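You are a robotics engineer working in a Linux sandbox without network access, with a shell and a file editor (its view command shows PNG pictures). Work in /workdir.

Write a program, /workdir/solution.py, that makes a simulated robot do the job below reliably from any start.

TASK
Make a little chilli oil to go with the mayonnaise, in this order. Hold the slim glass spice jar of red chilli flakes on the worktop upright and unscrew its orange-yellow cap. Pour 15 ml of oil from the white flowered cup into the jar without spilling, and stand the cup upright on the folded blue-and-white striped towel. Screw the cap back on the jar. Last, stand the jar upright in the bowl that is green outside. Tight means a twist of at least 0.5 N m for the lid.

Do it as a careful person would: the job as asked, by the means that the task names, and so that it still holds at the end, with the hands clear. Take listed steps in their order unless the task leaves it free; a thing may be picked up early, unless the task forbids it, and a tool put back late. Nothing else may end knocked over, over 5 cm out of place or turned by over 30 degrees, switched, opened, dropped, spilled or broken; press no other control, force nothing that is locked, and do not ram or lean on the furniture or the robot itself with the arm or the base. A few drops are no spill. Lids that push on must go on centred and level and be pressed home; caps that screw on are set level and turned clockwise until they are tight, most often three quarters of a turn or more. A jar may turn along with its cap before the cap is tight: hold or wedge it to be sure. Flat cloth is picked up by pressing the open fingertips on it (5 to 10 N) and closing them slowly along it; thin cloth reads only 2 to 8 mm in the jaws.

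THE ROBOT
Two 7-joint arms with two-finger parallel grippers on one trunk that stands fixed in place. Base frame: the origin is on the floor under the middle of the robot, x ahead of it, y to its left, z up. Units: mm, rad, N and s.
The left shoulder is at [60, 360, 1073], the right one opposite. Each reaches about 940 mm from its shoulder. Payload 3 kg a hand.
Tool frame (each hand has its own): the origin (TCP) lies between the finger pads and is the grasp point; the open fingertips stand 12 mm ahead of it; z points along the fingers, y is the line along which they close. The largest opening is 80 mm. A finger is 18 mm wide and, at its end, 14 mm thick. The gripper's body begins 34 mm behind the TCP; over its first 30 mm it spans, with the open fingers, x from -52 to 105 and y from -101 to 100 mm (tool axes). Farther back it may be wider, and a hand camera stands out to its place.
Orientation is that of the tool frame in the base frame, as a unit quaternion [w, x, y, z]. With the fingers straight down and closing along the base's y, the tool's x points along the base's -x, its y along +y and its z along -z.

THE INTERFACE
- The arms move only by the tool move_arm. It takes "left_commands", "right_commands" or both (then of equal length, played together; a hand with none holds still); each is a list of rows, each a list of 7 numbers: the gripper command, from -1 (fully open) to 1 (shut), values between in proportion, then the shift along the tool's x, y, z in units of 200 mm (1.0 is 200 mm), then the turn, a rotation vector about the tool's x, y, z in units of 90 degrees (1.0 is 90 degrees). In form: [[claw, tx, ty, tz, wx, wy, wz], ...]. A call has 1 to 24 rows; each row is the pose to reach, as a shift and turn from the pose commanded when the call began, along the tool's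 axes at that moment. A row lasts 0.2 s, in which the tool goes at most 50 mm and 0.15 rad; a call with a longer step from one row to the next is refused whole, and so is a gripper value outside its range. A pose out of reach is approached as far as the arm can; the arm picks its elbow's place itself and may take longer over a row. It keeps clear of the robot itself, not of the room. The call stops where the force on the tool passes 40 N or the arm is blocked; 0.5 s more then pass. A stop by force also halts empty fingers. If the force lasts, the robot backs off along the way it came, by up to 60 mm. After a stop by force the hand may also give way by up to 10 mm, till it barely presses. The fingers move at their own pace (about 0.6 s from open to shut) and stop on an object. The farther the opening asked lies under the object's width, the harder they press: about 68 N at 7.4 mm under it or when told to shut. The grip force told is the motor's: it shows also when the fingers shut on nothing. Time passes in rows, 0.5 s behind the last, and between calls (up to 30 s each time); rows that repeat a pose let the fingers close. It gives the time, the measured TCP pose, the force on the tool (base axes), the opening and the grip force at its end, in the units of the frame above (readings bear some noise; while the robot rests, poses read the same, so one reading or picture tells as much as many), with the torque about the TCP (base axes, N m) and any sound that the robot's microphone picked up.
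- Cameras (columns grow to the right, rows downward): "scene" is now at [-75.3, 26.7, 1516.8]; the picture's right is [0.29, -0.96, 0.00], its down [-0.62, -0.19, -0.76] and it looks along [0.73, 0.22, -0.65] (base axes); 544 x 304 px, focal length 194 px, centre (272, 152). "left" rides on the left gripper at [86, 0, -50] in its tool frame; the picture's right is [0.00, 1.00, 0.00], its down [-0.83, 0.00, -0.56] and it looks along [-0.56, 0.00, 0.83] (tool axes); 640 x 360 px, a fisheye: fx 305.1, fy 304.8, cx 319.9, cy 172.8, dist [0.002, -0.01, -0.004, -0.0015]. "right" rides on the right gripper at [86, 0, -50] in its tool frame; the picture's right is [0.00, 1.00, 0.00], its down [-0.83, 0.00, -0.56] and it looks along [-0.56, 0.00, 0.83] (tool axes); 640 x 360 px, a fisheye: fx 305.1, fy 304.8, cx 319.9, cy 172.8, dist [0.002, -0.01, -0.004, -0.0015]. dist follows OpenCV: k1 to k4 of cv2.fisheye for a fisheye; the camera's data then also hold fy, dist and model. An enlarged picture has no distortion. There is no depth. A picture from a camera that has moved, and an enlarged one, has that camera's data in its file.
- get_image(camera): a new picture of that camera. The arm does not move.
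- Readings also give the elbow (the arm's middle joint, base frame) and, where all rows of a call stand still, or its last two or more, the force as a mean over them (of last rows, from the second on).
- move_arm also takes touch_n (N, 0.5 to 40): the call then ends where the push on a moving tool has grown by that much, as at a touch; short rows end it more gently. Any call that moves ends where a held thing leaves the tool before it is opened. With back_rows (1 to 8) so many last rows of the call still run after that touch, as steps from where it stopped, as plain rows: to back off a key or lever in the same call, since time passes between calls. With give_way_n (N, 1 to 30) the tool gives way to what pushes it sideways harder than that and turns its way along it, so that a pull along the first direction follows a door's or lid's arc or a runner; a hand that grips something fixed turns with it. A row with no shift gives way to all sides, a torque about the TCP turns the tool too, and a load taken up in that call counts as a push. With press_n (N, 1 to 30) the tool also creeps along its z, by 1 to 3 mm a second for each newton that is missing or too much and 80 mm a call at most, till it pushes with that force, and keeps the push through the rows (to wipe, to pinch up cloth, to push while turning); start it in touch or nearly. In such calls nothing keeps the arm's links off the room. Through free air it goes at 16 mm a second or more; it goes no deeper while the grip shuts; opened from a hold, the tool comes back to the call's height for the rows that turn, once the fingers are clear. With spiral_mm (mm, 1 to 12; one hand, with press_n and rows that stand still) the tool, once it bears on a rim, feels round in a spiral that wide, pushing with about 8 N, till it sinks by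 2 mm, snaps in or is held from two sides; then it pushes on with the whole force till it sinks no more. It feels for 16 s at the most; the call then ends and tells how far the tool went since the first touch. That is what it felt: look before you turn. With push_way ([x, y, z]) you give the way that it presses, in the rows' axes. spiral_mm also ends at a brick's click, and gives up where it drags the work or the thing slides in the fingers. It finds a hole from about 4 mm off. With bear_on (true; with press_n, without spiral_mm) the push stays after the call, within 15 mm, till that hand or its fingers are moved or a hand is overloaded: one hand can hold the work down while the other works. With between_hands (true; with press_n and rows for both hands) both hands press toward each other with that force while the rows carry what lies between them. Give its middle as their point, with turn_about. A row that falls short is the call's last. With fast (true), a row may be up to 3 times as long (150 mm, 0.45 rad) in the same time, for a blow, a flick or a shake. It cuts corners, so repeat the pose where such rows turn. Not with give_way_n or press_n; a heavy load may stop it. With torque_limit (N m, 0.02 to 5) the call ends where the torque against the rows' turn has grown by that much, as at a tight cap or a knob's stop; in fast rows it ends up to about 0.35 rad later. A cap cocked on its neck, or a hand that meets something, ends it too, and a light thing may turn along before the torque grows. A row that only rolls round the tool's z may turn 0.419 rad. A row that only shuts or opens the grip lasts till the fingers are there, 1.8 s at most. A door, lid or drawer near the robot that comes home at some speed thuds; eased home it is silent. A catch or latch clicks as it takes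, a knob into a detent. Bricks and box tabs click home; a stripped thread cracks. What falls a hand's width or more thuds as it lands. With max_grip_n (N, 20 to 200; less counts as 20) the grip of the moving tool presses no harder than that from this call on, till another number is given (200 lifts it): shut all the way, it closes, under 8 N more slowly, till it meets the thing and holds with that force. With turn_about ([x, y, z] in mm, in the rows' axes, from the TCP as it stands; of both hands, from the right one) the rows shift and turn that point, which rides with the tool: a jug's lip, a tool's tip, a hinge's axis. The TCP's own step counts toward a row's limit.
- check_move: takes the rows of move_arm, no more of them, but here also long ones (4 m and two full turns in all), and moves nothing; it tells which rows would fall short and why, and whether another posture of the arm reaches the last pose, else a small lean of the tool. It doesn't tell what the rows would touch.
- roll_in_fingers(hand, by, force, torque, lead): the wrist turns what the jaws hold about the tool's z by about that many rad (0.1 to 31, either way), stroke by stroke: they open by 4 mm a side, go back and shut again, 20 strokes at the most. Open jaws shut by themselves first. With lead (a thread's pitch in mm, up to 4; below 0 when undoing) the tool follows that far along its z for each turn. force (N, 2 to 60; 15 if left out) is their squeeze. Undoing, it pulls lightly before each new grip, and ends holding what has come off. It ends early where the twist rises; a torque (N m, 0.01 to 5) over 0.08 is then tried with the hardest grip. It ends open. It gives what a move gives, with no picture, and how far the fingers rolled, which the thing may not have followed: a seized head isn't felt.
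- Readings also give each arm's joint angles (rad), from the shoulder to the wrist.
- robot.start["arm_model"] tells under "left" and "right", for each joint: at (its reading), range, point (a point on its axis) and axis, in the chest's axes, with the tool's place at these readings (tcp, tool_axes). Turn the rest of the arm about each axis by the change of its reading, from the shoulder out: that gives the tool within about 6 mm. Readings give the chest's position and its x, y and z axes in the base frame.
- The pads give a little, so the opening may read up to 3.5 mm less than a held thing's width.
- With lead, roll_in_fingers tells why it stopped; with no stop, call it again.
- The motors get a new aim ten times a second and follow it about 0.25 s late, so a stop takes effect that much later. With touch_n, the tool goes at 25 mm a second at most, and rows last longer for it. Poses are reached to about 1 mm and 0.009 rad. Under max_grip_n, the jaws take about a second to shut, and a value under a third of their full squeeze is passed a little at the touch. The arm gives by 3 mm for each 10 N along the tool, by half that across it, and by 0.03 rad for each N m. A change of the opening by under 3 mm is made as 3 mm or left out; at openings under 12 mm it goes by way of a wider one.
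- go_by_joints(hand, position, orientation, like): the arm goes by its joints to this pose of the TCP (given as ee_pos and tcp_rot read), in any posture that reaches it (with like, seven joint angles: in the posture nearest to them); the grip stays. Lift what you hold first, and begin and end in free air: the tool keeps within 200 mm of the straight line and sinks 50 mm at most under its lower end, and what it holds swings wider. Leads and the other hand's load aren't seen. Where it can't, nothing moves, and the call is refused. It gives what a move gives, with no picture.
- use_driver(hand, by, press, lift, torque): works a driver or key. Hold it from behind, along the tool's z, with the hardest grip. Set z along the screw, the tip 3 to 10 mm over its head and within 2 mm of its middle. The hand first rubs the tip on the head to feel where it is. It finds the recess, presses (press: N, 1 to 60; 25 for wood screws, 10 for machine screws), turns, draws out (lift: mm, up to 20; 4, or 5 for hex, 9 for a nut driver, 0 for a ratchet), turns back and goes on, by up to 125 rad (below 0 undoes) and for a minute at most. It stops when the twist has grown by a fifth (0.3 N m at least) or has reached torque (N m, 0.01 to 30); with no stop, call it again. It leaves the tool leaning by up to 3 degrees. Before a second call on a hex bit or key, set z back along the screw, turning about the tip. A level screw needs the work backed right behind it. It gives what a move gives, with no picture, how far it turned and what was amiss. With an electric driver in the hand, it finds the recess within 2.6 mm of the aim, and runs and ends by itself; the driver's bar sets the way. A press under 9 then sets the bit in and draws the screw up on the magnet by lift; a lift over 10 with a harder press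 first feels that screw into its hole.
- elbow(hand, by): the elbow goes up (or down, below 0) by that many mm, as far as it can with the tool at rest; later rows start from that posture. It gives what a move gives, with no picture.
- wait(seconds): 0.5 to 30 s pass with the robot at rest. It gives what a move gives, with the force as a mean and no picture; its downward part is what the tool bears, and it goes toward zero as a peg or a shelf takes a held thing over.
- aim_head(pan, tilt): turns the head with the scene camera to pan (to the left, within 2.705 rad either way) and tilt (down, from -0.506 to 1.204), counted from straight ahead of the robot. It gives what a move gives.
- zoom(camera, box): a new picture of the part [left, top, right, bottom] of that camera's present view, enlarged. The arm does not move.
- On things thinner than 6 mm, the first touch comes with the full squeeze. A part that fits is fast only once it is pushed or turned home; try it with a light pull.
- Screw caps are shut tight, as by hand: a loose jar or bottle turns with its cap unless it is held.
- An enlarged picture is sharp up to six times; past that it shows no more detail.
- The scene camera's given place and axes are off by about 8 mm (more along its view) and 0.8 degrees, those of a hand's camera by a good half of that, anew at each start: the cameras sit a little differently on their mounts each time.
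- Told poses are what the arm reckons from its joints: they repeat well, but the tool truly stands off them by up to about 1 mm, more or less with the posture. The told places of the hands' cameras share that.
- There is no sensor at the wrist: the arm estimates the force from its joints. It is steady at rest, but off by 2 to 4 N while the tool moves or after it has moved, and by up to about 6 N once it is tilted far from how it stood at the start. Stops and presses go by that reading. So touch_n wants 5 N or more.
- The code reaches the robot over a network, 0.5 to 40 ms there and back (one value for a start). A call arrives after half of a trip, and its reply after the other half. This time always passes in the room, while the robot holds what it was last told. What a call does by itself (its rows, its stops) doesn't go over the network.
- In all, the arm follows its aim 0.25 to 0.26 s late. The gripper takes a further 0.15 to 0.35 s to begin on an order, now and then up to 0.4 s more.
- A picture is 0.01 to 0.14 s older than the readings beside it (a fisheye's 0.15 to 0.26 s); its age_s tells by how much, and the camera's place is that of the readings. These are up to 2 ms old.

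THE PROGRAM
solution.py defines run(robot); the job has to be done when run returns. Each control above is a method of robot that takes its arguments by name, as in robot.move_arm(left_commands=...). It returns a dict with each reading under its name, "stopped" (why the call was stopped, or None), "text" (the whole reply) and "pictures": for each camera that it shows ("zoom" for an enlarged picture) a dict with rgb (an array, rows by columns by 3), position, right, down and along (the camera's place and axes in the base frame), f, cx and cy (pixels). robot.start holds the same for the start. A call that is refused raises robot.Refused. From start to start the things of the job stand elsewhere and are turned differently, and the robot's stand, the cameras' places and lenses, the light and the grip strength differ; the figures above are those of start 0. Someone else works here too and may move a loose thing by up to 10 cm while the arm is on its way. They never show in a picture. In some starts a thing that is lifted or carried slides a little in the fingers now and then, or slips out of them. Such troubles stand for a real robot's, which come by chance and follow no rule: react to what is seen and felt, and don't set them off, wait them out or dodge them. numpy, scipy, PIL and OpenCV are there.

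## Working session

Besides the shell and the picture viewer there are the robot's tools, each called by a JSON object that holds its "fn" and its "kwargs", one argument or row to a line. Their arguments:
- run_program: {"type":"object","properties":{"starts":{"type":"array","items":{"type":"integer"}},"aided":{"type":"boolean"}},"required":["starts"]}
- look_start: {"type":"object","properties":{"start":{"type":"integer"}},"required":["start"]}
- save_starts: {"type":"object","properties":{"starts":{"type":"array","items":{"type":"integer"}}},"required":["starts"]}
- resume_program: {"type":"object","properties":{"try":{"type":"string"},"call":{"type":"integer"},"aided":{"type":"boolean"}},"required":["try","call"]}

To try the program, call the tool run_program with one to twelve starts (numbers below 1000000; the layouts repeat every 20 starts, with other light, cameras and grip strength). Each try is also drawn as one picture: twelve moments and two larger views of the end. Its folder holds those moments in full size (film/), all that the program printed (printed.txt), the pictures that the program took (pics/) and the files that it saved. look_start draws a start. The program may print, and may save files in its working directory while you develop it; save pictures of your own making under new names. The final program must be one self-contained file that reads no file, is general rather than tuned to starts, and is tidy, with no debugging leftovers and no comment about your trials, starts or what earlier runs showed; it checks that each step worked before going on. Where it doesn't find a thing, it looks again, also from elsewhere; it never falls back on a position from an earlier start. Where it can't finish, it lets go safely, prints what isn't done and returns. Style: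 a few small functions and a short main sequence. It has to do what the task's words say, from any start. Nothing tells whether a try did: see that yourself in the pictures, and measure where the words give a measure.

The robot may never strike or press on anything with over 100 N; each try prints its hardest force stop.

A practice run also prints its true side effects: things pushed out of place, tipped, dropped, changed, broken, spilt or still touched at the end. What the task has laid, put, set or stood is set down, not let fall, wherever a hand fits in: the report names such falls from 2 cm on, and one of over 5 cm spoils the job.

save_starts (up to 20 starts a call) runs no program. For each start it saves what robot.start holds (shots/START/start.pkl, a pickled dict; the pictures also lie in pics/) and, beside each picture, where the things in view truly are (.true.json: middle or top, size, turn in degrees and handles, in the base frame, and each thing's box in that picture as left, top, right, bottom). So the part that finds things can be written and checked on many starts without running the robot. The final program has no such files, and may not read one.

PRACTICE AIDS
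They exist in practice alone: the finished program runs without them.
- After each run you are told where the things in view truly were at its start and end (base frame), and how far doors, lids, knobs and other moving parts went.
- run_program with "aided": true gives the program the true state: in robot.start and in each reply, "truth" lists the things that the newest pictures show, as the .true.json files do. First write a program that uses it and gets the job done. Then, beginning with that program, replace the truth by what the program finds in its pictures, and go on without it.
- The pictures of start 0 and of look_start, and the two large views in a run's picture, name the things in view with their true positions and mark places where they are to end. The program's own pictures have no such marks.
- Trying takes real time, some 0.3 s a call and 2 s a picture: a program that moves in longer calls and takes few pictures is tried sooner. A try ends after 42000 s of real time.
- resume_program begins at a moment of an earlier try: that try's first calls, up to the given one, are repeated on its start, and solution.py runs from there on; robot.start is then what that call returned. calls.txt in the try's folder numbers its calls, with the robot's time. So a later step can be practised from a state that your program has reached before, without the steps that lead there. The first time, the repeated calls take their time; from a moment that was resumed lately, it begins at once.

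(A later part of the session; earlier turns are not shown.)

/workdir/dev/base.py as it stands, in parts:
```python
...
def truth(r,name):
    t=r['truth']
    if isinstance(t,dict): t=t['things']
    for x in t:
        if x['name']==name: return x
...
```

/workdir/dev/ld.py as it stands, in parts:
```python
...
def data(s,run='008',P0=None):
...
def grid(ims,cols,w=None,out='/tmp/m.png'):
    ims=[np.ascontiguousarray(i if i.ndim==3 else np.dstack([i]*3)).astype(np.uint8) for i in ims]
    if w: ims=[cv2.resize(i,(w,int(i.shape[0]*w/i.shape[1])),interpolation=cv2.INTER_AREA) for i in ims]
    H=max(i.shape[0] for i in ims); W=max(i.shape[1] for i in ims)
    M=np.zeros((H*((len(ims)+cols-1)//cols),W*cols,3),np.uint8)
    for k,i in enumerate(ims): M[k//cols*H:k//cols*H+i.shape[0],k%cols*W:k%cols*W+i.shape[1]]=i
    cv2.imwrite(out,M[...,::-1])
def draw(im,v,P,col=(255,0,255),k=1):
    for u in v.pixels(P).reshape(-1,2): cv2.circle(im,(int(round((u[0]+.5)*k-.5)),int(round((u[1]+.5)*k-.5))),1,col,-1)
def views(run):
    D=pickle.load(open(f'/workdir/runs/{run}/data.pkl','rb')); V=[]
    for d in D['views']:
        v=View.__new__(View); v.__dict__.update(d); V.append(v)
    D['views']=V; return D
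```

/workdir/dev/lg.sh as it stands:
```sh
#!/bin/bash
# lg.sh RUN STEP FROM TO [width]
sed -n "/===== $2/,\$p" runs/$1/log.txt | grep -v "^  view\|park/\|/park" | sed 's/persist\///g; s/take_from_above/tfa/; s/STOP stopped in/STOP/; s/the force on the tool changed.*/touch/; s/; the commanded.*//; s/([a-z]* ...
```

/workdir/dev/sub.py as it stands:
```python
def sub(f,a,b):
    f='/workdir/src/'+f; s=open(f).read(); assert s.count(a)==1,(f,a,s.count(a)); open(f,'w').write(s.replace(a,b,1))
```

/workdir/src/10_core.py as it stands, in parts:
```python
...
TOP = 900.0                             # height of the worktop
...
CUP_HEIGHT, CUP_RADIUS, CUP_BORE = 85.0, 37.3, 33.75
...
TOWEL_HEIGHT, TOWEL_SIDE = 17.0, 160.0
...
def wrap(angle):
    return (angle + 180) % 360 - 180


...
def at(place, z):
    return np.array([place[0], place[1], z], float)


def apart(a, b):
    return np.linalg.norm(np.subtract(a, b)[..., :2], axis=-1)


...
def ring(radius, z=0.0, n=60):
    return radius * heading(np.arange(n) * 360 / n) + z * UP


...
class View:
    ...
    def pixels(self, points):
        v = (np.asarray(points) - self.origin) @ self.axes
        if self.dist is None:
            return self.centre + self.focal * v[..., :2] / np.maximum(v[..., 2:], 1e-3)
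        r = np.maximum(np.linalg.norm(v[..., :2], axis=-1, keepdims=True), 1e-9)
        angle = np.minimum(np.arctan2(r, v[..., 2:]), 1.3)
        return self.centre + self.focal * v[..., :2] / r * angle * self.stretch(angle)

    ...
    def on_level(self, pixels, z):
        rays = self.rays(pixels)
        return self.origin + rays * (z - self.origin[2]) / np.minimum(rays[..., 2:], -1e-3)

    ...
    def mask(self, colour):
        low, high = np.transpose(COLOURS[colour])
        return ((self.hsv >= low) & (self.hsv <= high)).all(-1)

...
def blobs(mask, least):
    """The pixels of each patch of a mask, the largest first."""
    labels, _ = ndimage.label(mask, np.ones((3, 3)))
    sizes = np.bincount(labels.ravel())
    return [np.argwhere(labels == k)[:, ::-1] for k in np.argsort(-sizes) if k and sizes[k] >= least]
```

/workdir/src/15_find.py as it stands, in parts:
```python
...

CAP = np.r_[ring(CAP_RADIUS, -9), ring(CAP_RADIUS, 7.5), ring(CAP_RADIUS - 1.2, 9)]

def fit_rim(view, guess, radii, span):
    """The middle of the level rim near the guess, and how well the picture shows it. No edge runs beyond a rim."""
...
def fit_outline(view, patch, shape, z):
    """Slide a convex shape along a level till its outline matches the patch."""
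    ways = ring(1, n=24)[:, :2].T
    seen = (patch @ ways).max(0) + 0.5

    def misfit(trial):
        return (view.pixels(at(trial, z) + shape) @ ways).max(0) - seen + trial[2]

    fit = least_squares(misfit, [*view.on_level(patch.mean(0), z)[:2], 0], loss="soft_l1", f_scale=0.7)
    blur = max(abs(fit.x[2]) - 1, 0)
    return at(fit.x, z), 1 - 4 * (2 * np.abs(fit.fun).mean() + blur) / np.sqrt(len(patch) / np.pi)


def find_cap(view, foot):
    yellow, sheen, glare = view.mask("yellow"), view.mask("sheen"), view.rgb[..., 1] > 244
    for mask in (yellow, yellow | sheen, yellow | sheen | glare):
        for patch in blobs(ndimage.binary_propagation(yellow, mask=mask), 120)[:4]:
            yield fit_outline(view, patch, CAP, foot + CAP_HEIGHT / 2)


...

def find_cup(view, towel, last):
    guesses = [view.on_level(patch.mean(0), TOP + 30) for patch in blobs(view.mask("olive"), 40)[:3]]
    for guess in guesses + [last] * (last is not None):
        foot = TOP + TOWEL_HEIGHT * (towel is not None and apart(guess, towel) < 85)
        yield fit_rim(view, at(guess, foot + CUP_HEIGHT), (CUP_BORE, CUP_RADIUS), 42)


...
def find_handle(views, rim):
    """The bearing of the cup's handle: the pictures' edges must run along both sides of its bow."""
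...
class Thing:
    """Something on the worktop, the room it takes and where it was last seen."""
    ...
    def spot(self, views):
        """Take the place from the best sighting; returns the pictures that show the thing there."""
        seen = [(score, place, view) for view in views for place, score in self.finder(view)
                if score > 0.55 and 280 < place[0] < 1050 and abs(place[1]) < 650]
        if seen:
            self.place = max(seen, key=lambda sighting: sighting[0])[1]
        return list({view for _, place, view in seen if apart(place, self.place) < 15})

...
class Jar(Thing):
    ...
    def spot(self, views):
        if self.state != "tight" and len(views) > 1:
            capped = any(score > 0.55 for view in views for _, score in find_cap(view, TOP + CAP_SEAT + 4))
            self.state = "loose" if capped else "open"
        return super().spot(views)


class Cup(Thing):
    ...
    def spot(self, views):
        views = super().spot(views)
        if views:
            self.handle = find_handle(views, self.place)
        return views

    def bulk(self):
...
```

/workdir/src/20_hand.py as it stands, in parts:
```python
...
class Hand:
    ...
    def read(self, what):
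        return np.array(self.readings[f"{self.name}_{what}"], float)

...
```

```bash
cd /workdir; dev/lg.sh 024_start100 pour_oil 1 400 120 | grep -n "spot cup\|gauge\|tip\|has_slid" | cut -c1-110 | head -70; python3 - <<'E'
exec(open('dev/ld.py').read())
print([(i,v.tag) for i,v in enumerate(views('024_start100')['views']) if v.step=='pour_oil' and v.tag!='persist'])
E
```

```text
4: spot cup 1 [587.4 -47.1 985. ] 66.0 err 0.3 -0.7
9: gauge depth 21.38 upright 44.50 [10.4 -1.2 -10.6]
14: gauge depth 21.37 upright 44.55 [9.9 -1.4 -10.2]
17:207.6 l pour_oil/tip/_sounds [633.7 250. 1011.5 235.2 24.5] op 74.0 F [-1.2 -1.4 -4. ] Mz -0.04 
18:209.4 l pour_oil/tip/_sounds [633.6 249.7 1002.9 234.8 36.8] op 74.0 F [-2.4 -1.3 -2.9] Mz 0.17 
19:211.4 l pour_oil/tip/_sounds [633.6 249.6 1002.9 234.8 36.7] op 74.0 F [-2.5 -1.2 -3. ] Mz 0.15 {'seconds':
20:216.7 l pour_oil/tip/_sounds [643. 263.7 997.4 235. 44.3] op 74.0 F [-2.1 -2.8 -2. ] Mz -0.06 
21:221.3 l pour_oil/tip/_sounds [643. 263.7 997.5 235.1 44.3] op 74.0 F [-2.2 -2.8 -1.9] Mz -0.03 {'seconds': 
40: spot cup 4 [586.8 -49.1 985. ] 66.0 err -0.4 -0.6
44: spot cup 1 [587.6 -49.1 985. ] 68.0 err 0.1 -1.3
49: gauge depth 21.46 upright 44.02 [10. -0.9 -10.8]
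54: gauge depth 21.47 upright 43.95 [9.4 -1.1 -10.9]
57:295.7 l pour_oil/tip/_sounds [633. 249.9 1011.3 234.9 24.2] op 73.6 F [-1.1 -2. -4. ] Mz 0.0 
58:297.6 l pour_oil/tip/_sounds [633.6 249.2 1002.4 234.8 36. ] op 73.6 F [-2.5 -1.2 -3.3] Mz 0.04 
59:299.6 l pour_oil/tip/_sounds [633.6 249.2 1002.5 234.8 36. ] op 73.6 F [-2.5 -1.3 -3.2] Mz 0.03 {'seconds':
60:304.9 l pour_oil/tip/_sounds [643.4 262.7 997.2 235.1 43.9] op 73.6 F [-2. -2.3 -3. ] Mz -0.01 
61:309.4 l pour_oil/tip/_sounds [643.4 262.7 997.2 235.1 43.9] op 73.6 F [-2. -2.4 -3. ] Mz -0.02 {'seconds': 
62: gauge depth 21.67 upright 43.98 [9.9 -1. -10.8]
65:314.0 l pour_oil/tip/_sounds [634.7 249.3 1010.7 234.8 24. ] op 73.6 F [-1.9 -0.8 -3.5] Mz 0.1 
66:317.2 l pour_oil/tip/_sounds [627. 237.1 1023.9 235.4 3.9] op 73.6 F [-1.1 -1.3 -3. ] Mz 0.17 
67:319.0 l pour_oil/tip/_sounds [629.4 241.9 1016.3 234.9 15.7] op 73.6 F [-2.1 -1.4 -1.8] Mz 0.0 
68:321.1 l pour_oil/tip/_sounds [629.4 241.9 1016.4 234.9 15.7] op 73.6 F [-2.1 -1.4 -1.8] Mz 0.0 {'seconds': 
69:326.4 l pour_oil/tip/_sounds [644. 262.6 997.2 234.8 44.3] op 73.6 F [-3. -2.6 -2.6] Mz 0.06 
70:330.9 l pour_oil/tip/_sounds [644. 262.6 997.3 234.8 44.3] op 73.6 F [-3. -2.7 -2.5] Mz 0.05 {'seconds': 4}
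71: gauge depth 21.54 upright 44.04 [9.5 -0.9 -10.7]
74:335.4 l pour_oil/tip/_sounds [633.9 249.1 1011. 235. 24.3] op 73.6 F [0.7 -1.2 -3.1] Mz 0.02 
75:337.2 l pour_oil/tip/_sounds [633.1 249.2 1002.5 234.7 35.8] op 73.6 F [-3.1 -2.9 -2.1] Mz 0.03 
76:339.2 l pour_oil/tip/_sounds [633.1 249.2 1002.6 234.7 35.8] op 73.6 F [-3.1 -3. -2.2] Mz 0.04 {'seconds': 
77:344.6 l pour_oil/tip/_sounds [642.6 263.6 997.2 235.3 44.2] op 73.6 F [-2.8 -3.4 -3.3] Mz 0.03 
78:349.1 l pour_oil/tip/_sounds [642.6 263.6 997.2 235.3 44.2] op 73.6 F [-2.8 -3.5 -3.3] Mz 0.03 {'seconds': 
99: spot cup 4 [586.4 -49.5 985. ] 68.0 err 1.0 0.0
103: spot cup 1 NOT 68.0 
111: spot cup 4 [587.2 -49.3 985. ] 68.0 err 0.2 0.2
115: spot cup 1 NOT 68.0 
123: spot cup 4 [586.6 -50.3 985. ] 68.0 err 0.8 -0.8
127: spot cup 1 NOT 66.0 
135: spot cup 4 [587. -50.5 985. ] 66.0 err 0.5 -1.1
139: spot cup 1 NOT 68.0 
147: spot cup 4 [586.3 -49.7 985. ] 68.0 err 1.2 -0.2
151: spot cup 1 NOT 66.0 
159: spot cup 4 [587.3 -49.5 985. ] 66.0 err 0.2 -0.0
163: spot cup 1 NOT 68.0 
[(11, 'take'), (12, 'gauge'), (13, 'gauge'), (15, 'has_slid'), (20, 'take'), (21, 'gauge'), (22, 'gauge'), (24, 'has_slid'), (25, 'gauge'), (27, 'has_slid'), (28, 'has_slid'), (29, 'gauge'), (31, 'has_slid'), (36, 'take'), (41, 'take'), (46, 'take'), (51, 'take'), (56, 'take'), (61, 'take')]
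```

```bash
cd /workdir; cat > /tmp/a.py <<'E'
exec(open('dev/ld.py').read())
V=views('024_start100')['views']
grid([V[i].rgb for i in (12,15,28,11,36,14)],3,500)
print(V[12].rgb.shape)
for i in (11,20,36,41): print(i,[(p,round(s,2)) for p,s in find_cup(V[i],None,V[i].truth['cup'])],V[i].truth['cup'])
E
python3 /tmp/a.py
```

```text
(640, 640, 3)
11 [(array([587.44, -47.08, 985.  ]), np.float64(0.58)), (array([587.5 , -47.09, 985.  ]), np.float64(0.58))] [586.9  -46.49 943.  ]
20 [(array([587.8 , -48.84, 985.  ]), np.float64(0.66)), (array([587.66, -49.08, 985.  ]), np.float64(0.66))] [586.46 -48.48 943.  ]
36 [(array([587.73, -49.92, 985.  ]), np.float64(0.22)), (array([590.46, -59.08, 985.  ]), np.float64(0.21))] [587.46 -49.48 943.  ]
41 [(array([604.77, -53.48, 985.  ]), np.float64(0.21)), (array([604.66, -53.48, 985.  ]), np.float64(0.21))] [587.46 -49.48 943.  ]
```

View /tmp/m.png

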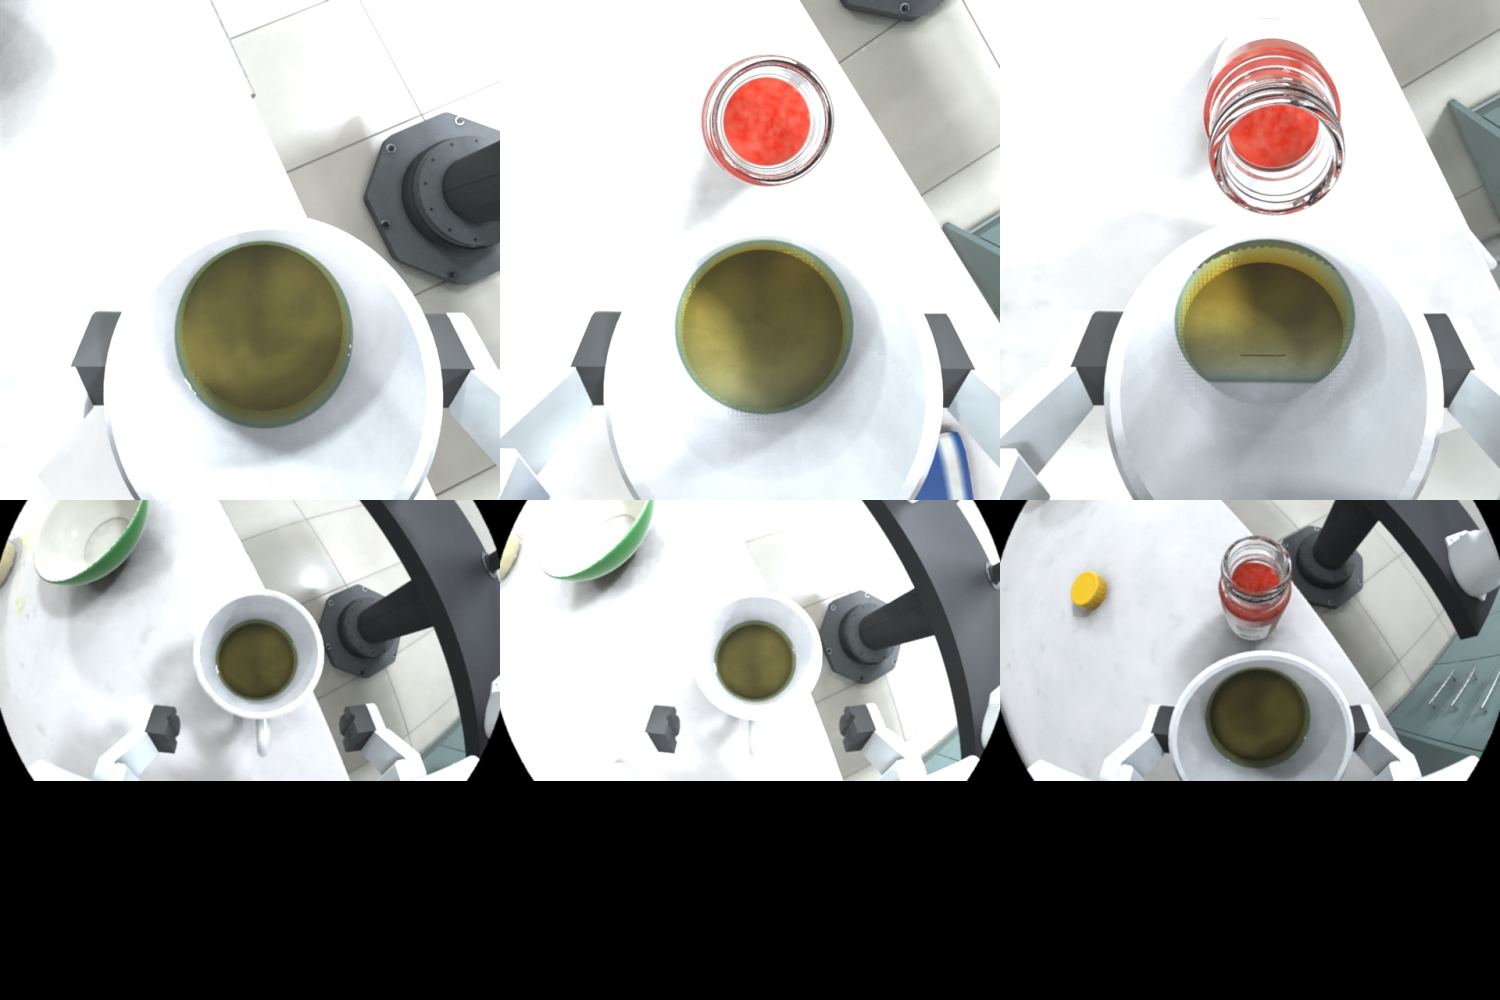

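```bash
cd /workdir; cat > /tmp/a.py <<'E'
exec(open('dev/ld.py').read())
V=views('024_start100')['views']
for h in ('left',):
  for i,v in enumerate(V[:52]):
    if v.hand==h:
        g=v.rgb.mean(2); m=g>8
        print(i,v.tag,round(v.clock),v.tcp.round(),'sat %.2f'%(v.rgb.min(2)>250)[m].mean(),'mean %.0f'%g[m].mean(),'med %.0f'%np.median(g[m]), 'pad',v.rgb[290,205] if v.opening>79 else '')
for r in sorted(glob.glob('runs/02[234]*')):
    try: V=views(r[5:])['views']
    except: continue
    print(r[5:],*[h[0]+' '+str(np.percentile([(v.rgb.min(2)>250).mean() for v in V if v.hand==h],[10,50,90,100]).round(2)) for h in('left','right')])
E
python3 /tmp/a.py; cat runs/024_start100/pics/*left*.json 2>/dev/null | head -c 900; ls runs/024_start100/pics | head
```

```text
1 persist 4 [ 540.  260. 1220.] sat 0.27 mean 194 med 208 pad [108 112 115]
3 persist 8 [ 640.  210. 1220.] sat 0.57 mean 225 med 254 pad [107 112 116]
4 take 22 [ 893.  317. 1054.] sat 0.47 mean 218 med 249 pad [88 91 92]
5 shift 43 [ 586.  204. 1053.] sat 0.57 mean 230 med 254 pad [74 77 78]
6 take 54 [598. 262. 970.] sat 0.37 mean 203 med 239 pad [ 97 102 104]
8 take 152 [ 600.  201. 1064.] sat 0.52 mean 228 med 254 pad [88 92 95]
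9 lay_cap_down 162 [ 641.  186. 1029.] sat 0.65 mean 232 med 255 pad 
10 lay_cap_down 175 [720.  80. 976.] sat 0.63 mean 236 med 254 pad [ 95  98 101]
11 take 185 [ 603.   -9. 1016.] sat 0.14 mean 186 med 218 pad [104 109 112]
12 gauge 192 [588. -46. 973.] sat 0.53 mean 212 med 254 pad 
13 gauge 203 [664. 294. 997.] sat 0.50 mean 207 med 253 pad 
14 persist 204 [643. 266. 997.] sat 0.04 mean 173 med 194 pad 
15 has_slid 208 [ 634.  250. 1012.] sat 0.51 mean 217 med 254 pad 
17 persist 256 [ 540.  260. 1220.] sat 0.12 mean 180 med 189 pad [ 96 100 104]
19 persist 260 [ 640.  210. 1221.] sat 0.49 mean 221 med 252 pad [103 106 110]
20 take 273 [ 603.  -10. 1016.] sat 0.16 mean 188 med 220 pad [105 109 112]
21 gauge 280 [588. -49. 973.] sat 0.52 mean 211 med 254 pad 
22 gauge 291 [664. 290. 998.] sat 0.61 mean 216 med 254 pad 
23 persist 292 [644. 261. 998.] sat 0.19 mean 186 med 213 pad 
24 has_slid 296 [ 633.  250. 1011.] sat 0.52 mean 218 med 254 pad 
25 gauge 309 [643. 263. 997.] sat 0.53 mean 210 med 254 pad 
26 persist 311 [643. 264. 998.] sat 0.17 mean 185 med 211 pad 
27 has_slid 314 [ 635.  249. 1011.] sat 0.40 mean 207 med 231 pad 
28 has_slid 317 [ 627.  237. 1024.] sat 0.42 mean 209 med 240 pad 
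29 gauge 331 [644. 263. 997.] sat 0.56 mean 212 med 254 pad 
30 persist 332 [645. 263. 998.] sat 0.24 mean 188 med 216 pad 
31 has_slid 335 [ 634.  249. 1011.] sat 0.57 mean 222 med 254 pad 
33 persist 386 [ 540.  261. 1220.] sat 0.19 mean 184 med 193 pad [100 104 109]
35 persist 390 [ 640.  210. 1220.] sat 0.44 mean 218 med 245 pad [ 97 102 105]
36 take 403 [ 602.  -11. 1016.] sat 0.59 mean 210 med 254 pad [131 138 140]
38 persist 414 [ 540.  260. 1220.] sat 0.28 mean 195 med 210 pad [109 113 118]
40 persist 418 [ 640.  210. 1219.] sat 0.55 mean 224 med 254 pad [104 109 113]
41 take 431 [ 603.  -11. 1017.] sat 0.63 mean 213 med 254 pad [137 143 147]
43 persist 442 [ 540.  260. 1220.] sat 0.23 mean 189 med 201 pad [104 108 112]
45 persist 446 [ 641.  210. 1220.] sat 0.55 mean 224 med 254 pad [104 108 111]
46 take 458 [ 604.  -12. 1016.] sat 0.55 mean 206 med 254 pad [124 130 132]
48 persist 469 [ 539.  259. 1221.] sat 0.22 mean 188 med 199 pad [102 105 110]
50 persist 473 [ 640.  210. 1220.] sat 0.47 mean 220 med 249 pad [ 99 103 107]
51 take 486 [ 603.  -12. 1016.] sat 0.64 mean 214 med 255 pad [138 146 148]
022_start0 l [0.   0.   0.   0.01] r [0. 0. 0. 0.]
022_start1 l [0.   0.   0.   0.01] r [0.   0.   0.04 0.05]
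022_start13 l [0.   0.   0.   0.01] r [0. 0. 0. 0.]
022_start17 l [0.   0.   0.   0.01] r [0. 0. 0. 0.]
022_start7 l [0. 0. 0. 0.] r [0.   0.01 0.13 0.18]
022_start9 l [0. 0. 0. 0.] r [0. 0. 0. 0.]
023_start100 l [0.23 0.41 0.57 0.6 ] r [0.09 0.15 0.29 0.45]
023_start102 l [0. 0. 0. 0.] r [0.   0.   0.   0.03]
023_start103 l [0. 0. 0. 0.] r [0.   0.01 0.05 0.06]
023_start104 l [0.   0.   0.02 0.04] r [0.   0.   0.04 0.13]
023_start105 l [0.   0.   0.12 0.37] r [0.   0.   0.   0.01]
023_start106 l [0.   0.   0.01 0.05] r [0.   0.02 0.05 0.08]
023_start108 l [0.   0.   0.01 0.02] r [0.   0.   0.02 0.05]
023_start110 l [0.   0.   0.02 0.05] r [0. 0. 0. 0.]
024_start100 l [0.17 0.5  0.6  0.64] r [0.02 0.09 0.25 0.35]
024_start102 l [0. 0. 0. 0.] r [0.   0.   0.02 0.03]
024_start110 l [0.   0.   0.07 0.19] r [0. 0. 0. 0.]
024_start111 l [0.   0.   0.   0.03] r [0.   0.   0.01 0.02]
024_start112 l [0.   0.   0.01 0.04] r [0.   0.   0.01 0.03]
024_start114 l [0. 0. 0. 0.] r [0. 0. 0. 0.]
024_start115 l [0.   0.03 0.1  0.13] r [0.02 0.07 0.15 0.17]
024_start116 l [0. 0. 0. 0.] r [0.   0.   0.01 0.04]
024_start118 l [0. 0. 0. 0.] r [0.   0.01 0.05 0.08]
024_start119 l [0.   0.   0.   0.02] r [0.   0.   0.02 0.02]
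{"position": [403.6, 355.6, 1355.2], "right": [-0.0001, 1.0, -0.0002], "down": [0.8262, 0.0002, 0.5635], "along": [0.5635, -0.0001, -0.8262], "f": 305.1, "cx": 319.9, "cy": 172.8, "fy": 304.8, "dist": [0.002, -0.01, -0.004, -0.0015], "model": "fisheye", "age_s": 0.247}{"position": [490.6, 260.1, 1307.1], "right": [-0.0033, 1.0, -0.0009], "down": [0.9973, 0.0033, 0.0736], "along": [0.0736, -0.0007, -0.9973], "f": 305.1, "cx": 319.9, "cy": 172.8, "fy": 304.8, "dist": [0.002, -0.01, -0.004, -0.0015], "model": "fisheye", "age_s": 0.247}{"position": [558.4, 210.1, 1277.0], "right": [0.0021, 1.0, 0.0009], "down": [0.865, -0.0023, 0.5017], "along": [0.5018, -0.0004, -0.865], "f": 305.1, "cx": 319.9, "cy": 172.8, "fy": 304.8, "dist": [0.002, -0.01, -0.004, -0.0015], "model": "fisheye", "age_s": 0.237}{"position": [797.3, 322.3, 1080.9], "right": [0.0483, 0.9988, -0.0009], "down": [0.6524, -0.030000_left.json
000_left.png
000_right.json
000_right.png
000_scene.json
000_scene.png
002_right.json
002_right.png
004_left.json
004_left.png
```

```bash
cd /workdir; for s in 111 114 116 118; do echo == $s; sed -n '/===== pour_oil/,/===== stand_cup/p' runs/024_start$s/log.txt | grep "gauge\|tip/" | sed 's/.*tip\/_sounds \[ *[0-9.]* *[-0-9.]* *[0-9.]* *[0-9.]* *\([-0-9.]*\) *\].*/\1/' | tr '\n' ' ' | sed 's/  gauge/\ngauge/g'; echo; done
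cat > /tmp/a.py <<'E'
exec(open('dev/ld.py').read())
ims=[]
for s in (111,116):
    V=views('024_start%d'%s)['views']
    ims+=[v.rgb[260:600,150:510] for v in V if v.tag=='gauge']
grid(ims,4)
E
python3 /tmp/a.py
```

```text
== 111

gauge depth 19.77 upright 44.76 [ 9.  -0.1 -9. ] 
gauge depth 18.75 upright 44.38 [11.   0.  -7.5] 24.5 4.2 16.3 16.3 44.1 44.1 
gauge depth 19.56 upright 44.13 [12.4  0.2 -5.7] 24.5 4.2 -15.5 -19.9 -20.7 -21.9 -22.6 -23.9 -24.7 -25.7 -26.6 -27.2 -27.2 -15.2 -15.2 44.5 44.4 
gauge depth 15.50 upright 43.99 [12.7  0.1 -5.9] 
== 114

gauge depth 23.28 upright 43.83 [ 8.8 -0.2 -9.4] 
gauge depth 23.41 upright 43.80 [ 8.8  0.4 -9.4] 24. 3.9 -16. -17. -18. -19.2 -20. -21. -22. -23.1 -24. -24.2 -12.3 -12.3 43.6 43.6 
gauge depth 19.74 upright 43.81 [ 8.9  0.3 -9.6] 23.8 3.8 -16.3 -20. -20.9 -21.8 -22.9 -23.7 -24.2 -24.6 -24.6 -12.4 -12.4 43.5 43.5 
gauge depth 18.48 upright 43.61 [ 9.   0.2 -9.6] 
== 116

gauge depth 19.11 upright 44.25 [ 8.9  0.3 -8.2] 
gauge depth 18.37 upright 44.20 [10.1  0.2 -7.2] 24.4 4.3 -15.9 -20.6 -21.4 -22.4 -23.2 -24.1 -25.2 -26.5 -26.8 -27.3 -27.6 -27.6 -15.8 -15.8 43.8 43.8 
gauge depth 15.51 upright 43.79 [10.1 -0.1 -7.1] 23.7 4. -16.5 -23. -24.4 -25.3 -26.2 -27.2 -28. -28. -15.8 -15.8 43.7 43.7 
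gauge depth 15.15 upright 43.43 [10.   0.2 -7.3] 
== 118

gauge depth 26.53 upright 44.12 [ 9.8  0.4 -9.5] 
gauge depth 26.59 upright 43.66 [10.6  0.3 -8.2] 23.6 3.9 -15.1 -15.9 -16.7 -18.1 -18.9 -19.9 -21.1 -9.3 -9.3 43.8 43.8 
gauge depth 24.16 upright 43.75 [10.7  0.2 -8.3] 23.9 3.8 -16.1 -17. -17.8 -19.3 -20. -20.9 -21.5 -21.8 -21.8 -10. -10.1 43.8 43.8 
gauge depth 22.04 upright 43.63 [10.7 -0.1 -8.2] 
```

View /tmp/m.png

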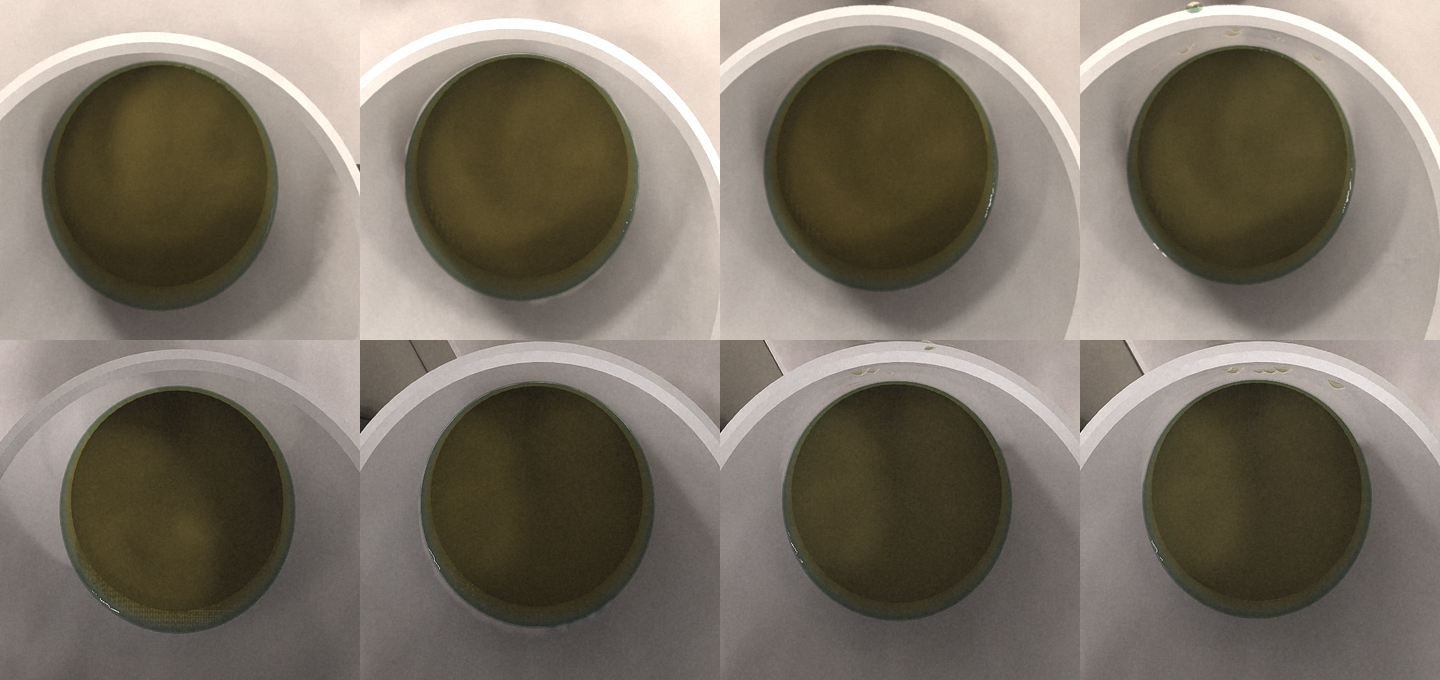

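```bash
cd /workdir; for s in 102 112 118; do echo == $s; grep "spot cup\|spot jar 4\|=====\|STOP.*\(12\b\)\|pour_oil/take_cup/take/_s\|take_cup/take/_s\|move_cup_aside/shift/let_go/grip" runs/024_start$s/log.txt | sed 's/  */ /g; s/move_cup_aside.shift.let_go.grip._sounds/LETGO/; s/ F .*touch_n.: 12} */ /; s/ F .*//; s/stopped in//' | awk '!/LETGO/ || ++n%2' | cut -c1-150; done
python3 - <<'E'
exec(open('dev/ld.py').read())
for r in sorted(glob.glob('runs/02[234]*')):
    try: D=views(r[5:]); V=D['views']
    except: continue
    T={}
    for v in V[:4]: T.update(v.truth)
    c=Cup(Thing('t',None,0,0)); c.spot(V[:4]); print(r[9:],round(wrap(c.handle-T['handle'])),end='; ')
E
```

```text
== 102
===== survey
 spot jar 4 [811.5 266.2 994. ] tight err 0.5 -1.8
 spot cup 4 [544.8 -78.3 985. ] None err 0.9 -1.1
===== open_jar
 spot cup 1 [545.3 -77.6 985. ] 80.0 err -0.2 -0.6
40.0 l LETGO [560.1 299.6 971.6 120.1 0.1] op 80.0
 spot cup 1 [559.4 299. 985. ] 80.0 err -0.2 -0.6
===== pour_oil
 spot cup 1 [560.5 299.4 985. ] 338.0 err -0.6 -0.2
222.6 l take_cup/take/_sounds [583.4 308.1 997.7 197.7 43.9] op 80.0
224.0 l take_cup/take/_sounds [576.2 305.1 990.7 197.5 43.9] op 80.0 STOP  row 1 (left hand): the force on the tool changed by as much as was asked; t
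 spot jar 4 [ 559.7 -17.3 1000. ] open err 0.3 0.7
 spot cup 4 [559.9 295.4 985. ] 90.0 err -0.2 -3.5
 spot cup 1 [560.5 299.2 985. ] 96.0 err -0.6 -0.4
254.0 l take_cup/take/_sounds [574.2 319.6 998.5 236.3 44. ] op 80.0
256.3 l take_cup/take/_sounds [560. 299. 972.6 235.7 44.2] op 80.0 
===== stand_cup_on_towel
 spot cup 1 [ 611.1 157.1 1002. ] 98.0 err 0.0 0.1
===== shut_jar
===== stand_jar_in_bowl
== 112
===== survey
 spot jar 4 [771. 25.9 994. ] tight err 4.0 -0.1
 spot cup 4 [ 729.7 -224. 985. ] None err -0.6 -1.0
===== open_jar
===== pour_oil
 spot cup 1 [ 728.7 -224.2 985. ] 318.0 err 0.1 -1.2
200.3 r LETGO [ 729.8 -224.1 970.8 240.2 0.3] op 80.0
 spot cup 1 [ 728.9 -224.8 985. ] 318.0 err 0.4 -0.5
 spot jar 4 [ 561.1 38.9 1000. ] open err -1.1 -1.1
 spot cup 4 [ 728.7 -225.6 985. ] 34.0 err 0.0 -1.4
 spot cup 1 [ 729.5 -224.8 985. ] 34.0 err -0.7 -0.7
246.2 r LETGO [ 729.4 -226. 970.8 180.3 0.2] op 80.0
 spot cup 1 [ 728.6 -225.9 985. ] 32.0 err -0.4 -0.2
 spot jar 4 [ 560.6 38.2 1000. ] open err -0.6 -1.8
 spot cup 4 [ 727.2 -226.7 985. ] 28.0 err 1.0 -1.0
 spot cup 1 [ 729. -225.9 985. ] 32.0 err -0.8 -0.2
292.0 r LETGO [ 727.5 -226.4 971. 180.1 -0.5] op 80.0
 spot cup 1 [ 727.2 -226.3 985. ] 28.0 err -0.3 0.2
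 spot jar 4 [ 560.5 39.5 1000. ] open err -0.5 -0.5
 spot cup 4 [ 726.3 -225.6 985. ] 26.0 err 0.6 0.9
 spot cup 1 [ 727.1 -226.4 985. ] 24.0 err -0.2 0.1
339.4 r LETGO [ 726.3 -225.6 971. 180.2 0.3] op 80.0
 spot cup 1 [ 725.8 -225.1 985. ] 26.0 err 0.1 0.2
 spot jar 4 [ 560.8 39. 1000. ] open err -0.8 -1.0
 spot cup 4 [ 725.2 -225.3 985. ] 32.0 err 0.7 -0.0
 spot cup 1 [ 725.8 -226.5 985. ] 252.0 err -1.2 -0.3
390.2 r LETGO [ 725.2 -225.5 971.6 240. -0.4] op 80.0
 spot cup 1 [ 725.6 -226.1 985. ] 32.0 err -1.6 -0.8
 spot jar 4 [ 561.3 39.4 1000. ] open err -1.3 -0.6
 spot cup 4 [ 725.4 -227.7 985. ] 170.0 err -1.3 -0.7
 spot cup 1 NOT 176.0 
 spot jar 4 [ 561.1 40. 1000. ] open err -1.1 -0.0
 spot cup 4 [ 717.2 -226.5 985. ] 176.0 err 6.9 0.6
 spot cup 1 [ 727. -225.9 985. ] 172.0 err -3.1 -0.0
 spot cup 1 [ 725.4 -226.9 985. ] 172.0 err -1.2 -0.3
466.4 r LETGO [ 717.9 -225.8 971.3 119.9 -0.1] op 80.0
 spot cup 1 [ 717.2 -226.7 985. ] 170.0 err -0.7 -0.9
 spot cup 1 [ 716.9 -225.4 985. ] 88.0 err -0.2 0.7
482.0 l take_cup/take/_sounds [ 717.2 -200.9 998. 268.1 44. ] op 80.0
484.4 l take_cup/take/_sounds [ 717.2 -225.9 973.4 268.1 44. ] op 80.0 
===== stand_cup_on_towel
 spot cup 1 [ 727.2 214.4 1002. ] 88.0 err -0.5 0.4
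===== shut_jar
===== stand_jar_in_bowl
== 118
===== survey
 spot jar 4 [842.8 155.8 994. ] tight err 1.2 1.8
 spot cup 4 [727.4 -96.3 985. ] None err 0.7 -0.1
===== open_jar
 spot cup 1 [728. -95.9 985. ] 228.0 err 0.3 -0.2
44.2 r LETGO [780.1 -20. 970.9 240.3 -15.1] op 80.0
 spot cup 1 [780.4 -19.8 985. ] 316.0 err -0.6 -0.6
===== pour_oil
 spot cup 1 [780.2 -20. 985. ] 4.0 err -0.6 0.0
238.1 r LETGO [779.7 -19.7 972.1 209.9 -14.9] op 80.0
 spot cup 1 NOT 62.0 
 spot jar 4 [ 598.2 -58.1 1000. ] open err 0.8 -0.1
 spot cup 4 [778.8 -19.4 985. ] 62.0 err 1.0 1.9
 spot cup 1 [779.2 -21.6 985. ] 58.0 err 0.4 0.5
272.6 l take_cup/take/_sounds [784.6 1.7 997.8 258.3 44.2] op 79.4
274.9 l take_cup/take/_sounds [779.2 -21. 972.6 258. 43.8] op 79.4 
===== stand_cup_on_towel
 spot cup 1 [ 637.3 165.6 1002. ] 56.0 err 0.5 0.2
===== shut_jar
===== stand_jar_in_bowl
start0 -4; start1 -2; start13 0; start17 -2; start7 -2; start9 0; start100 -4; start102 -2; start103 -2; start104 -2; start105 -4; start106 -2; start108 -2; start110 0; start100 -4; start102 -2; start110 0; start111 4; start112 -4; start114 -4; start115 -2; start116 -2; start118 -2; start119 -4; 
```

```bash
cd /workdir; cat > /tmp/e.py <<'E'
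exec(open('dev/sub.py').read())
sub('15_find.py','''    """Slide a convex shape along a level till its outline matches the patch."""''','''    """Slide a convex shape along a level till its outline matches the patch. The shape gives its points for a place."""''')
sub('15_find.py','view.pixels(at(trial, z) + shape)','view.pixels(shape(at(trial, z)))')
sub('15_find.py','fit_outline(view, patch, CAP, foot','fit_outline(view, patch, lambda middle: middle + CAP, foot')
sub('15_find.py','''def find_cup(view, towel, last):
    guesses = [view.on_level(patch.mean(0), TOP + 30) for patch in blobs(view.mask("olive"), 40)[:3]]
    for guess in guesses + [last] * (last is not None):
        foot = TOP + TOWEL_HEIGHT * (towel is not None and apart(guess, towel) < 85)
        yield fit_rim(view, at(guess, foot + CUP_HEIGHT), (CUP_BORE, CUP_RADIUS), 42)
''','''def oil_outline(view, surface):
    """The points that bound the oil as it shows through the cup's mouth."""
    points = surface + np.r_[ring(CUP_BORE, n=180), ring(CUP_BORE, OVER_OIL, n=180)]
    sight = view.origin - points
    off = apart(points + sight * (OVER_OIL + 2 * (surface - points)[:, 2:]) / sight[:, 2:], surface)
    return points[off <= max(off.min(), CUP_BORE)]


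def find_cup(view, towel, last):
    """By its rim; from close by also by its oil, since glare may hide a white rim."""
    def rim_over(place):
        return at(place, TOP + CUP_HEIGHT + TOWEL_HEIGHT * (towel is not None and apart(place, towel) < 85))

    if last is not None:
        yield fit_rim(view, rim_over(last), (CUP_BORE, CUP_RADIUS), 42)
    for patch in blobs(view.mask("olive"), 40)[:3]:
        guess = rim_over(view.on_level(patch.mean(0), TOP + 30))
        yield fit_rim(view, guess, (CUP_BORE, CUP_RADIUS), 42)
        if len(patch) > 2000:
            place, score = fit_outline(view, patch, lambda surface: oil_outline(view, surface), guess[2] - OVER_OIL)
            yield at(place, guess[2]), min(score, 0.56)
''')
sub('15_find.py','''CAP = np.r_[''','''OVER_OIL = 61                           # roughly how high the cup's rim stands over its oil
CAP = np.r_[''')
sub('15_find.py','''        views = super().spot(views)
        if views:
            self.handle = find_handle(views, self.place)
        return views
''','''        showing = super().spot(views)
        if showing and len(views) > 1:
            self.handle = find_handle(showing, self.place)
        return showing
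''')
E
python3 /tmp/e.py
cat > /tmp/a.py <<'E'
exec(open('dev/ld.py').read())
import os
from multiprocessing import Pool
def one(r):
    V=views(r[5:])['views']; S=[]
    for i,v in enumerate(V):
        if v.opening>79 and v.tcp[2]<1100 and 'cup' in v.truth and apart(v.tcp,v.truth['cup'])<60 and v.dist is not None and v.tcp[2]>1000:
            z=v.truth['cup'][2]+42
            rim=fit_rim(v,at(v.truth['cup'],z),(CUP_BORE,CUP_RADIUS),42)
            P=blobs(v.mask('olive'),2000)
            t='%d:%.2f'%(i,rim[1])
            for p in P[:1]:
                pl,s=fit_outline(v,p,lambda m:oil_outline(v,m),z-61); t+='|%.2f/%.1f'%(s,apart(pl,v.truth['cup']))
            S.append(t)
    return r[5:],'  '.join(S)
with Pool(2) as P:
    for o in P.map(one,[r for r in sorted(glob.glob('runs/02[34]*')) if os.path.exists(r+'/data.pkl')]): print(*o)
E
python3 /tmp/a.py
```

```text
023_start100 
023_start102 4:0.85|0.22/1.1  5:0.87
023_start103 4:0.78|-0.59/3.3  5:0.59|0.30/2.1  14:0.82|0.88/1.6  33:0.76|0.81/1.1
023_start104 11:0.92|0.93/1.1  28:0.94|0.83/0.3
023_start105 21:0.72|0.30/1.3  22:0.70|0.62/1.2  23:0.93|0.80/2.1  45:0.96|0.71/1.2
023_start106 12:0.66|0.86/0.4  30:0.85|0.73/1.2
023_start108 11:0.63|0.78/0.6  30:0.80|0.64/1.3
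023_start110 4:0.69|0.53/1.1  5:0.82|0.55/1.3  22:0.91|0.92/1.2  23:0.92|0.92/1.1  41:0.89|0.79/0.3
024_start100 11:0.58|0.82/1.2  20:0.66|0.81/1.7  36:0.21|0.76/1.2  41:0.21|0.70/1.2  46:0.26|0.80/0.9  51:0.21|0.76/1.1  56:0.21|0.76/1.0  61:0.26|0.77/1.0
024_start102 4:0.86|0.31/0.9  5:0.86  13:0.89|0.84/0.9  18:0.93|0.87/1.1  36:0.96|0.74/0.5
024_start110 13:0.70|0.90/2.1  30:0.89|0.81/1.6
024_start111 4:0.69|-0.60/1.7  5:0.70|0.22/1.7  13:0.91|0.83/1.1  35:0.87|0.47/2.5
024_start112 11:0.70  12:0.66|0.56/1.5  17:0.72  18:0.72  23:0.73  24:0.73  29:0.74  30:0.76  35:0.70|0.50/0.6  36:0.55|0.55/0.6  41:0.55  46:0.64  47:0.69|-1.02/4.1  48:0.74|0.52/0.8  49:0.82|0.82/0.6  67:0.96|0.77/0.5
024_start114 4:0.79  5:0.86|0.21/1.2  13:0.90|0.89/1.1  43:0.89|0.79/1.1
024_start115 11:0.71|0.86/1.6  29:0.86|0.35/3.2
024_start116 11:0.75|0.79/0.5  12:0.73|0.78/0.7  42:0.86|0.66/1.2
024_start118 4:0.91  5:0.69  14:0.78  15:0.71  20:0.81|0.97/0.6  47:0.83|0.91/0.6
024_start119 12:0.91|0.93/1.7  29:0.92|0.80/0.8
```

```bash
cd /workdir; cat > /tmp/a.py <<'E'
exec(open('dev/ld.py').read())
V=views('024_start118')['views']; W=views('024_start112')['views']; X=views('023_start103')['views']
print([(i,v.tag) for i,v in enumerate(V) if 12<i<17])
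ims=[]
for v in (V[15],W[41],W[17],X[5]):
    c=v.truth['cup']
    print([(p,round(s,2)) for p,s in find_cup(v,None,at(c,900)+[.5,.5,0])],c,[len(p) for p in blobs(v.mask('olive'),40)][:3])
    im=v.rgb.copy(); im[v.mask('olive')]=(255,0,255); draw(im,v,oil_outline(v,at(c,924))[::3],(0,255,0)); ims+=[v.rgb,im]
grid(ims,2)
E
python3 /tmp/a.py
```

```text
[(13, 'lay_cap_down'), (14, 'take'), (15, 'shift'), (16, 'persist')]
[(array([780.23, -20.59, 985.  ]), np.float64(0.71)), (array([1194.04, -279.08,  985.  ]), np.float64(0.12))] [779.73 -21.29 943.  ] [140]
[(array([ 726.85, -225.78,  985.  ]), np.float64(0.55)), (array([ 726.64, -225.74,  985.  ]), np.float64(0.54))] [ 724.15 -227.08  943.  ] [1325]
[(array([ 729.45, -224.88,  985.  ]), np.float64(0.72)), (array([ 729.45, -224.82,  985.  ]), np.float64(0.72))] [ 728.75 -224.18  943.  ] [455]
[(array([ 560.9 , -239.22,  985.  ]), np.float64(0.59)), (array([ 560.85, -239.34,  985.  ]), np.float64(0.59)), (array([ 560.77, -240.95,  985.  ]), np.float64(0.3)), (array([1241.92, -280.4 ,  985.  ]), np.float64(0.18))] [ 560.4  -238.92  943.  ] [2573, 155]
```

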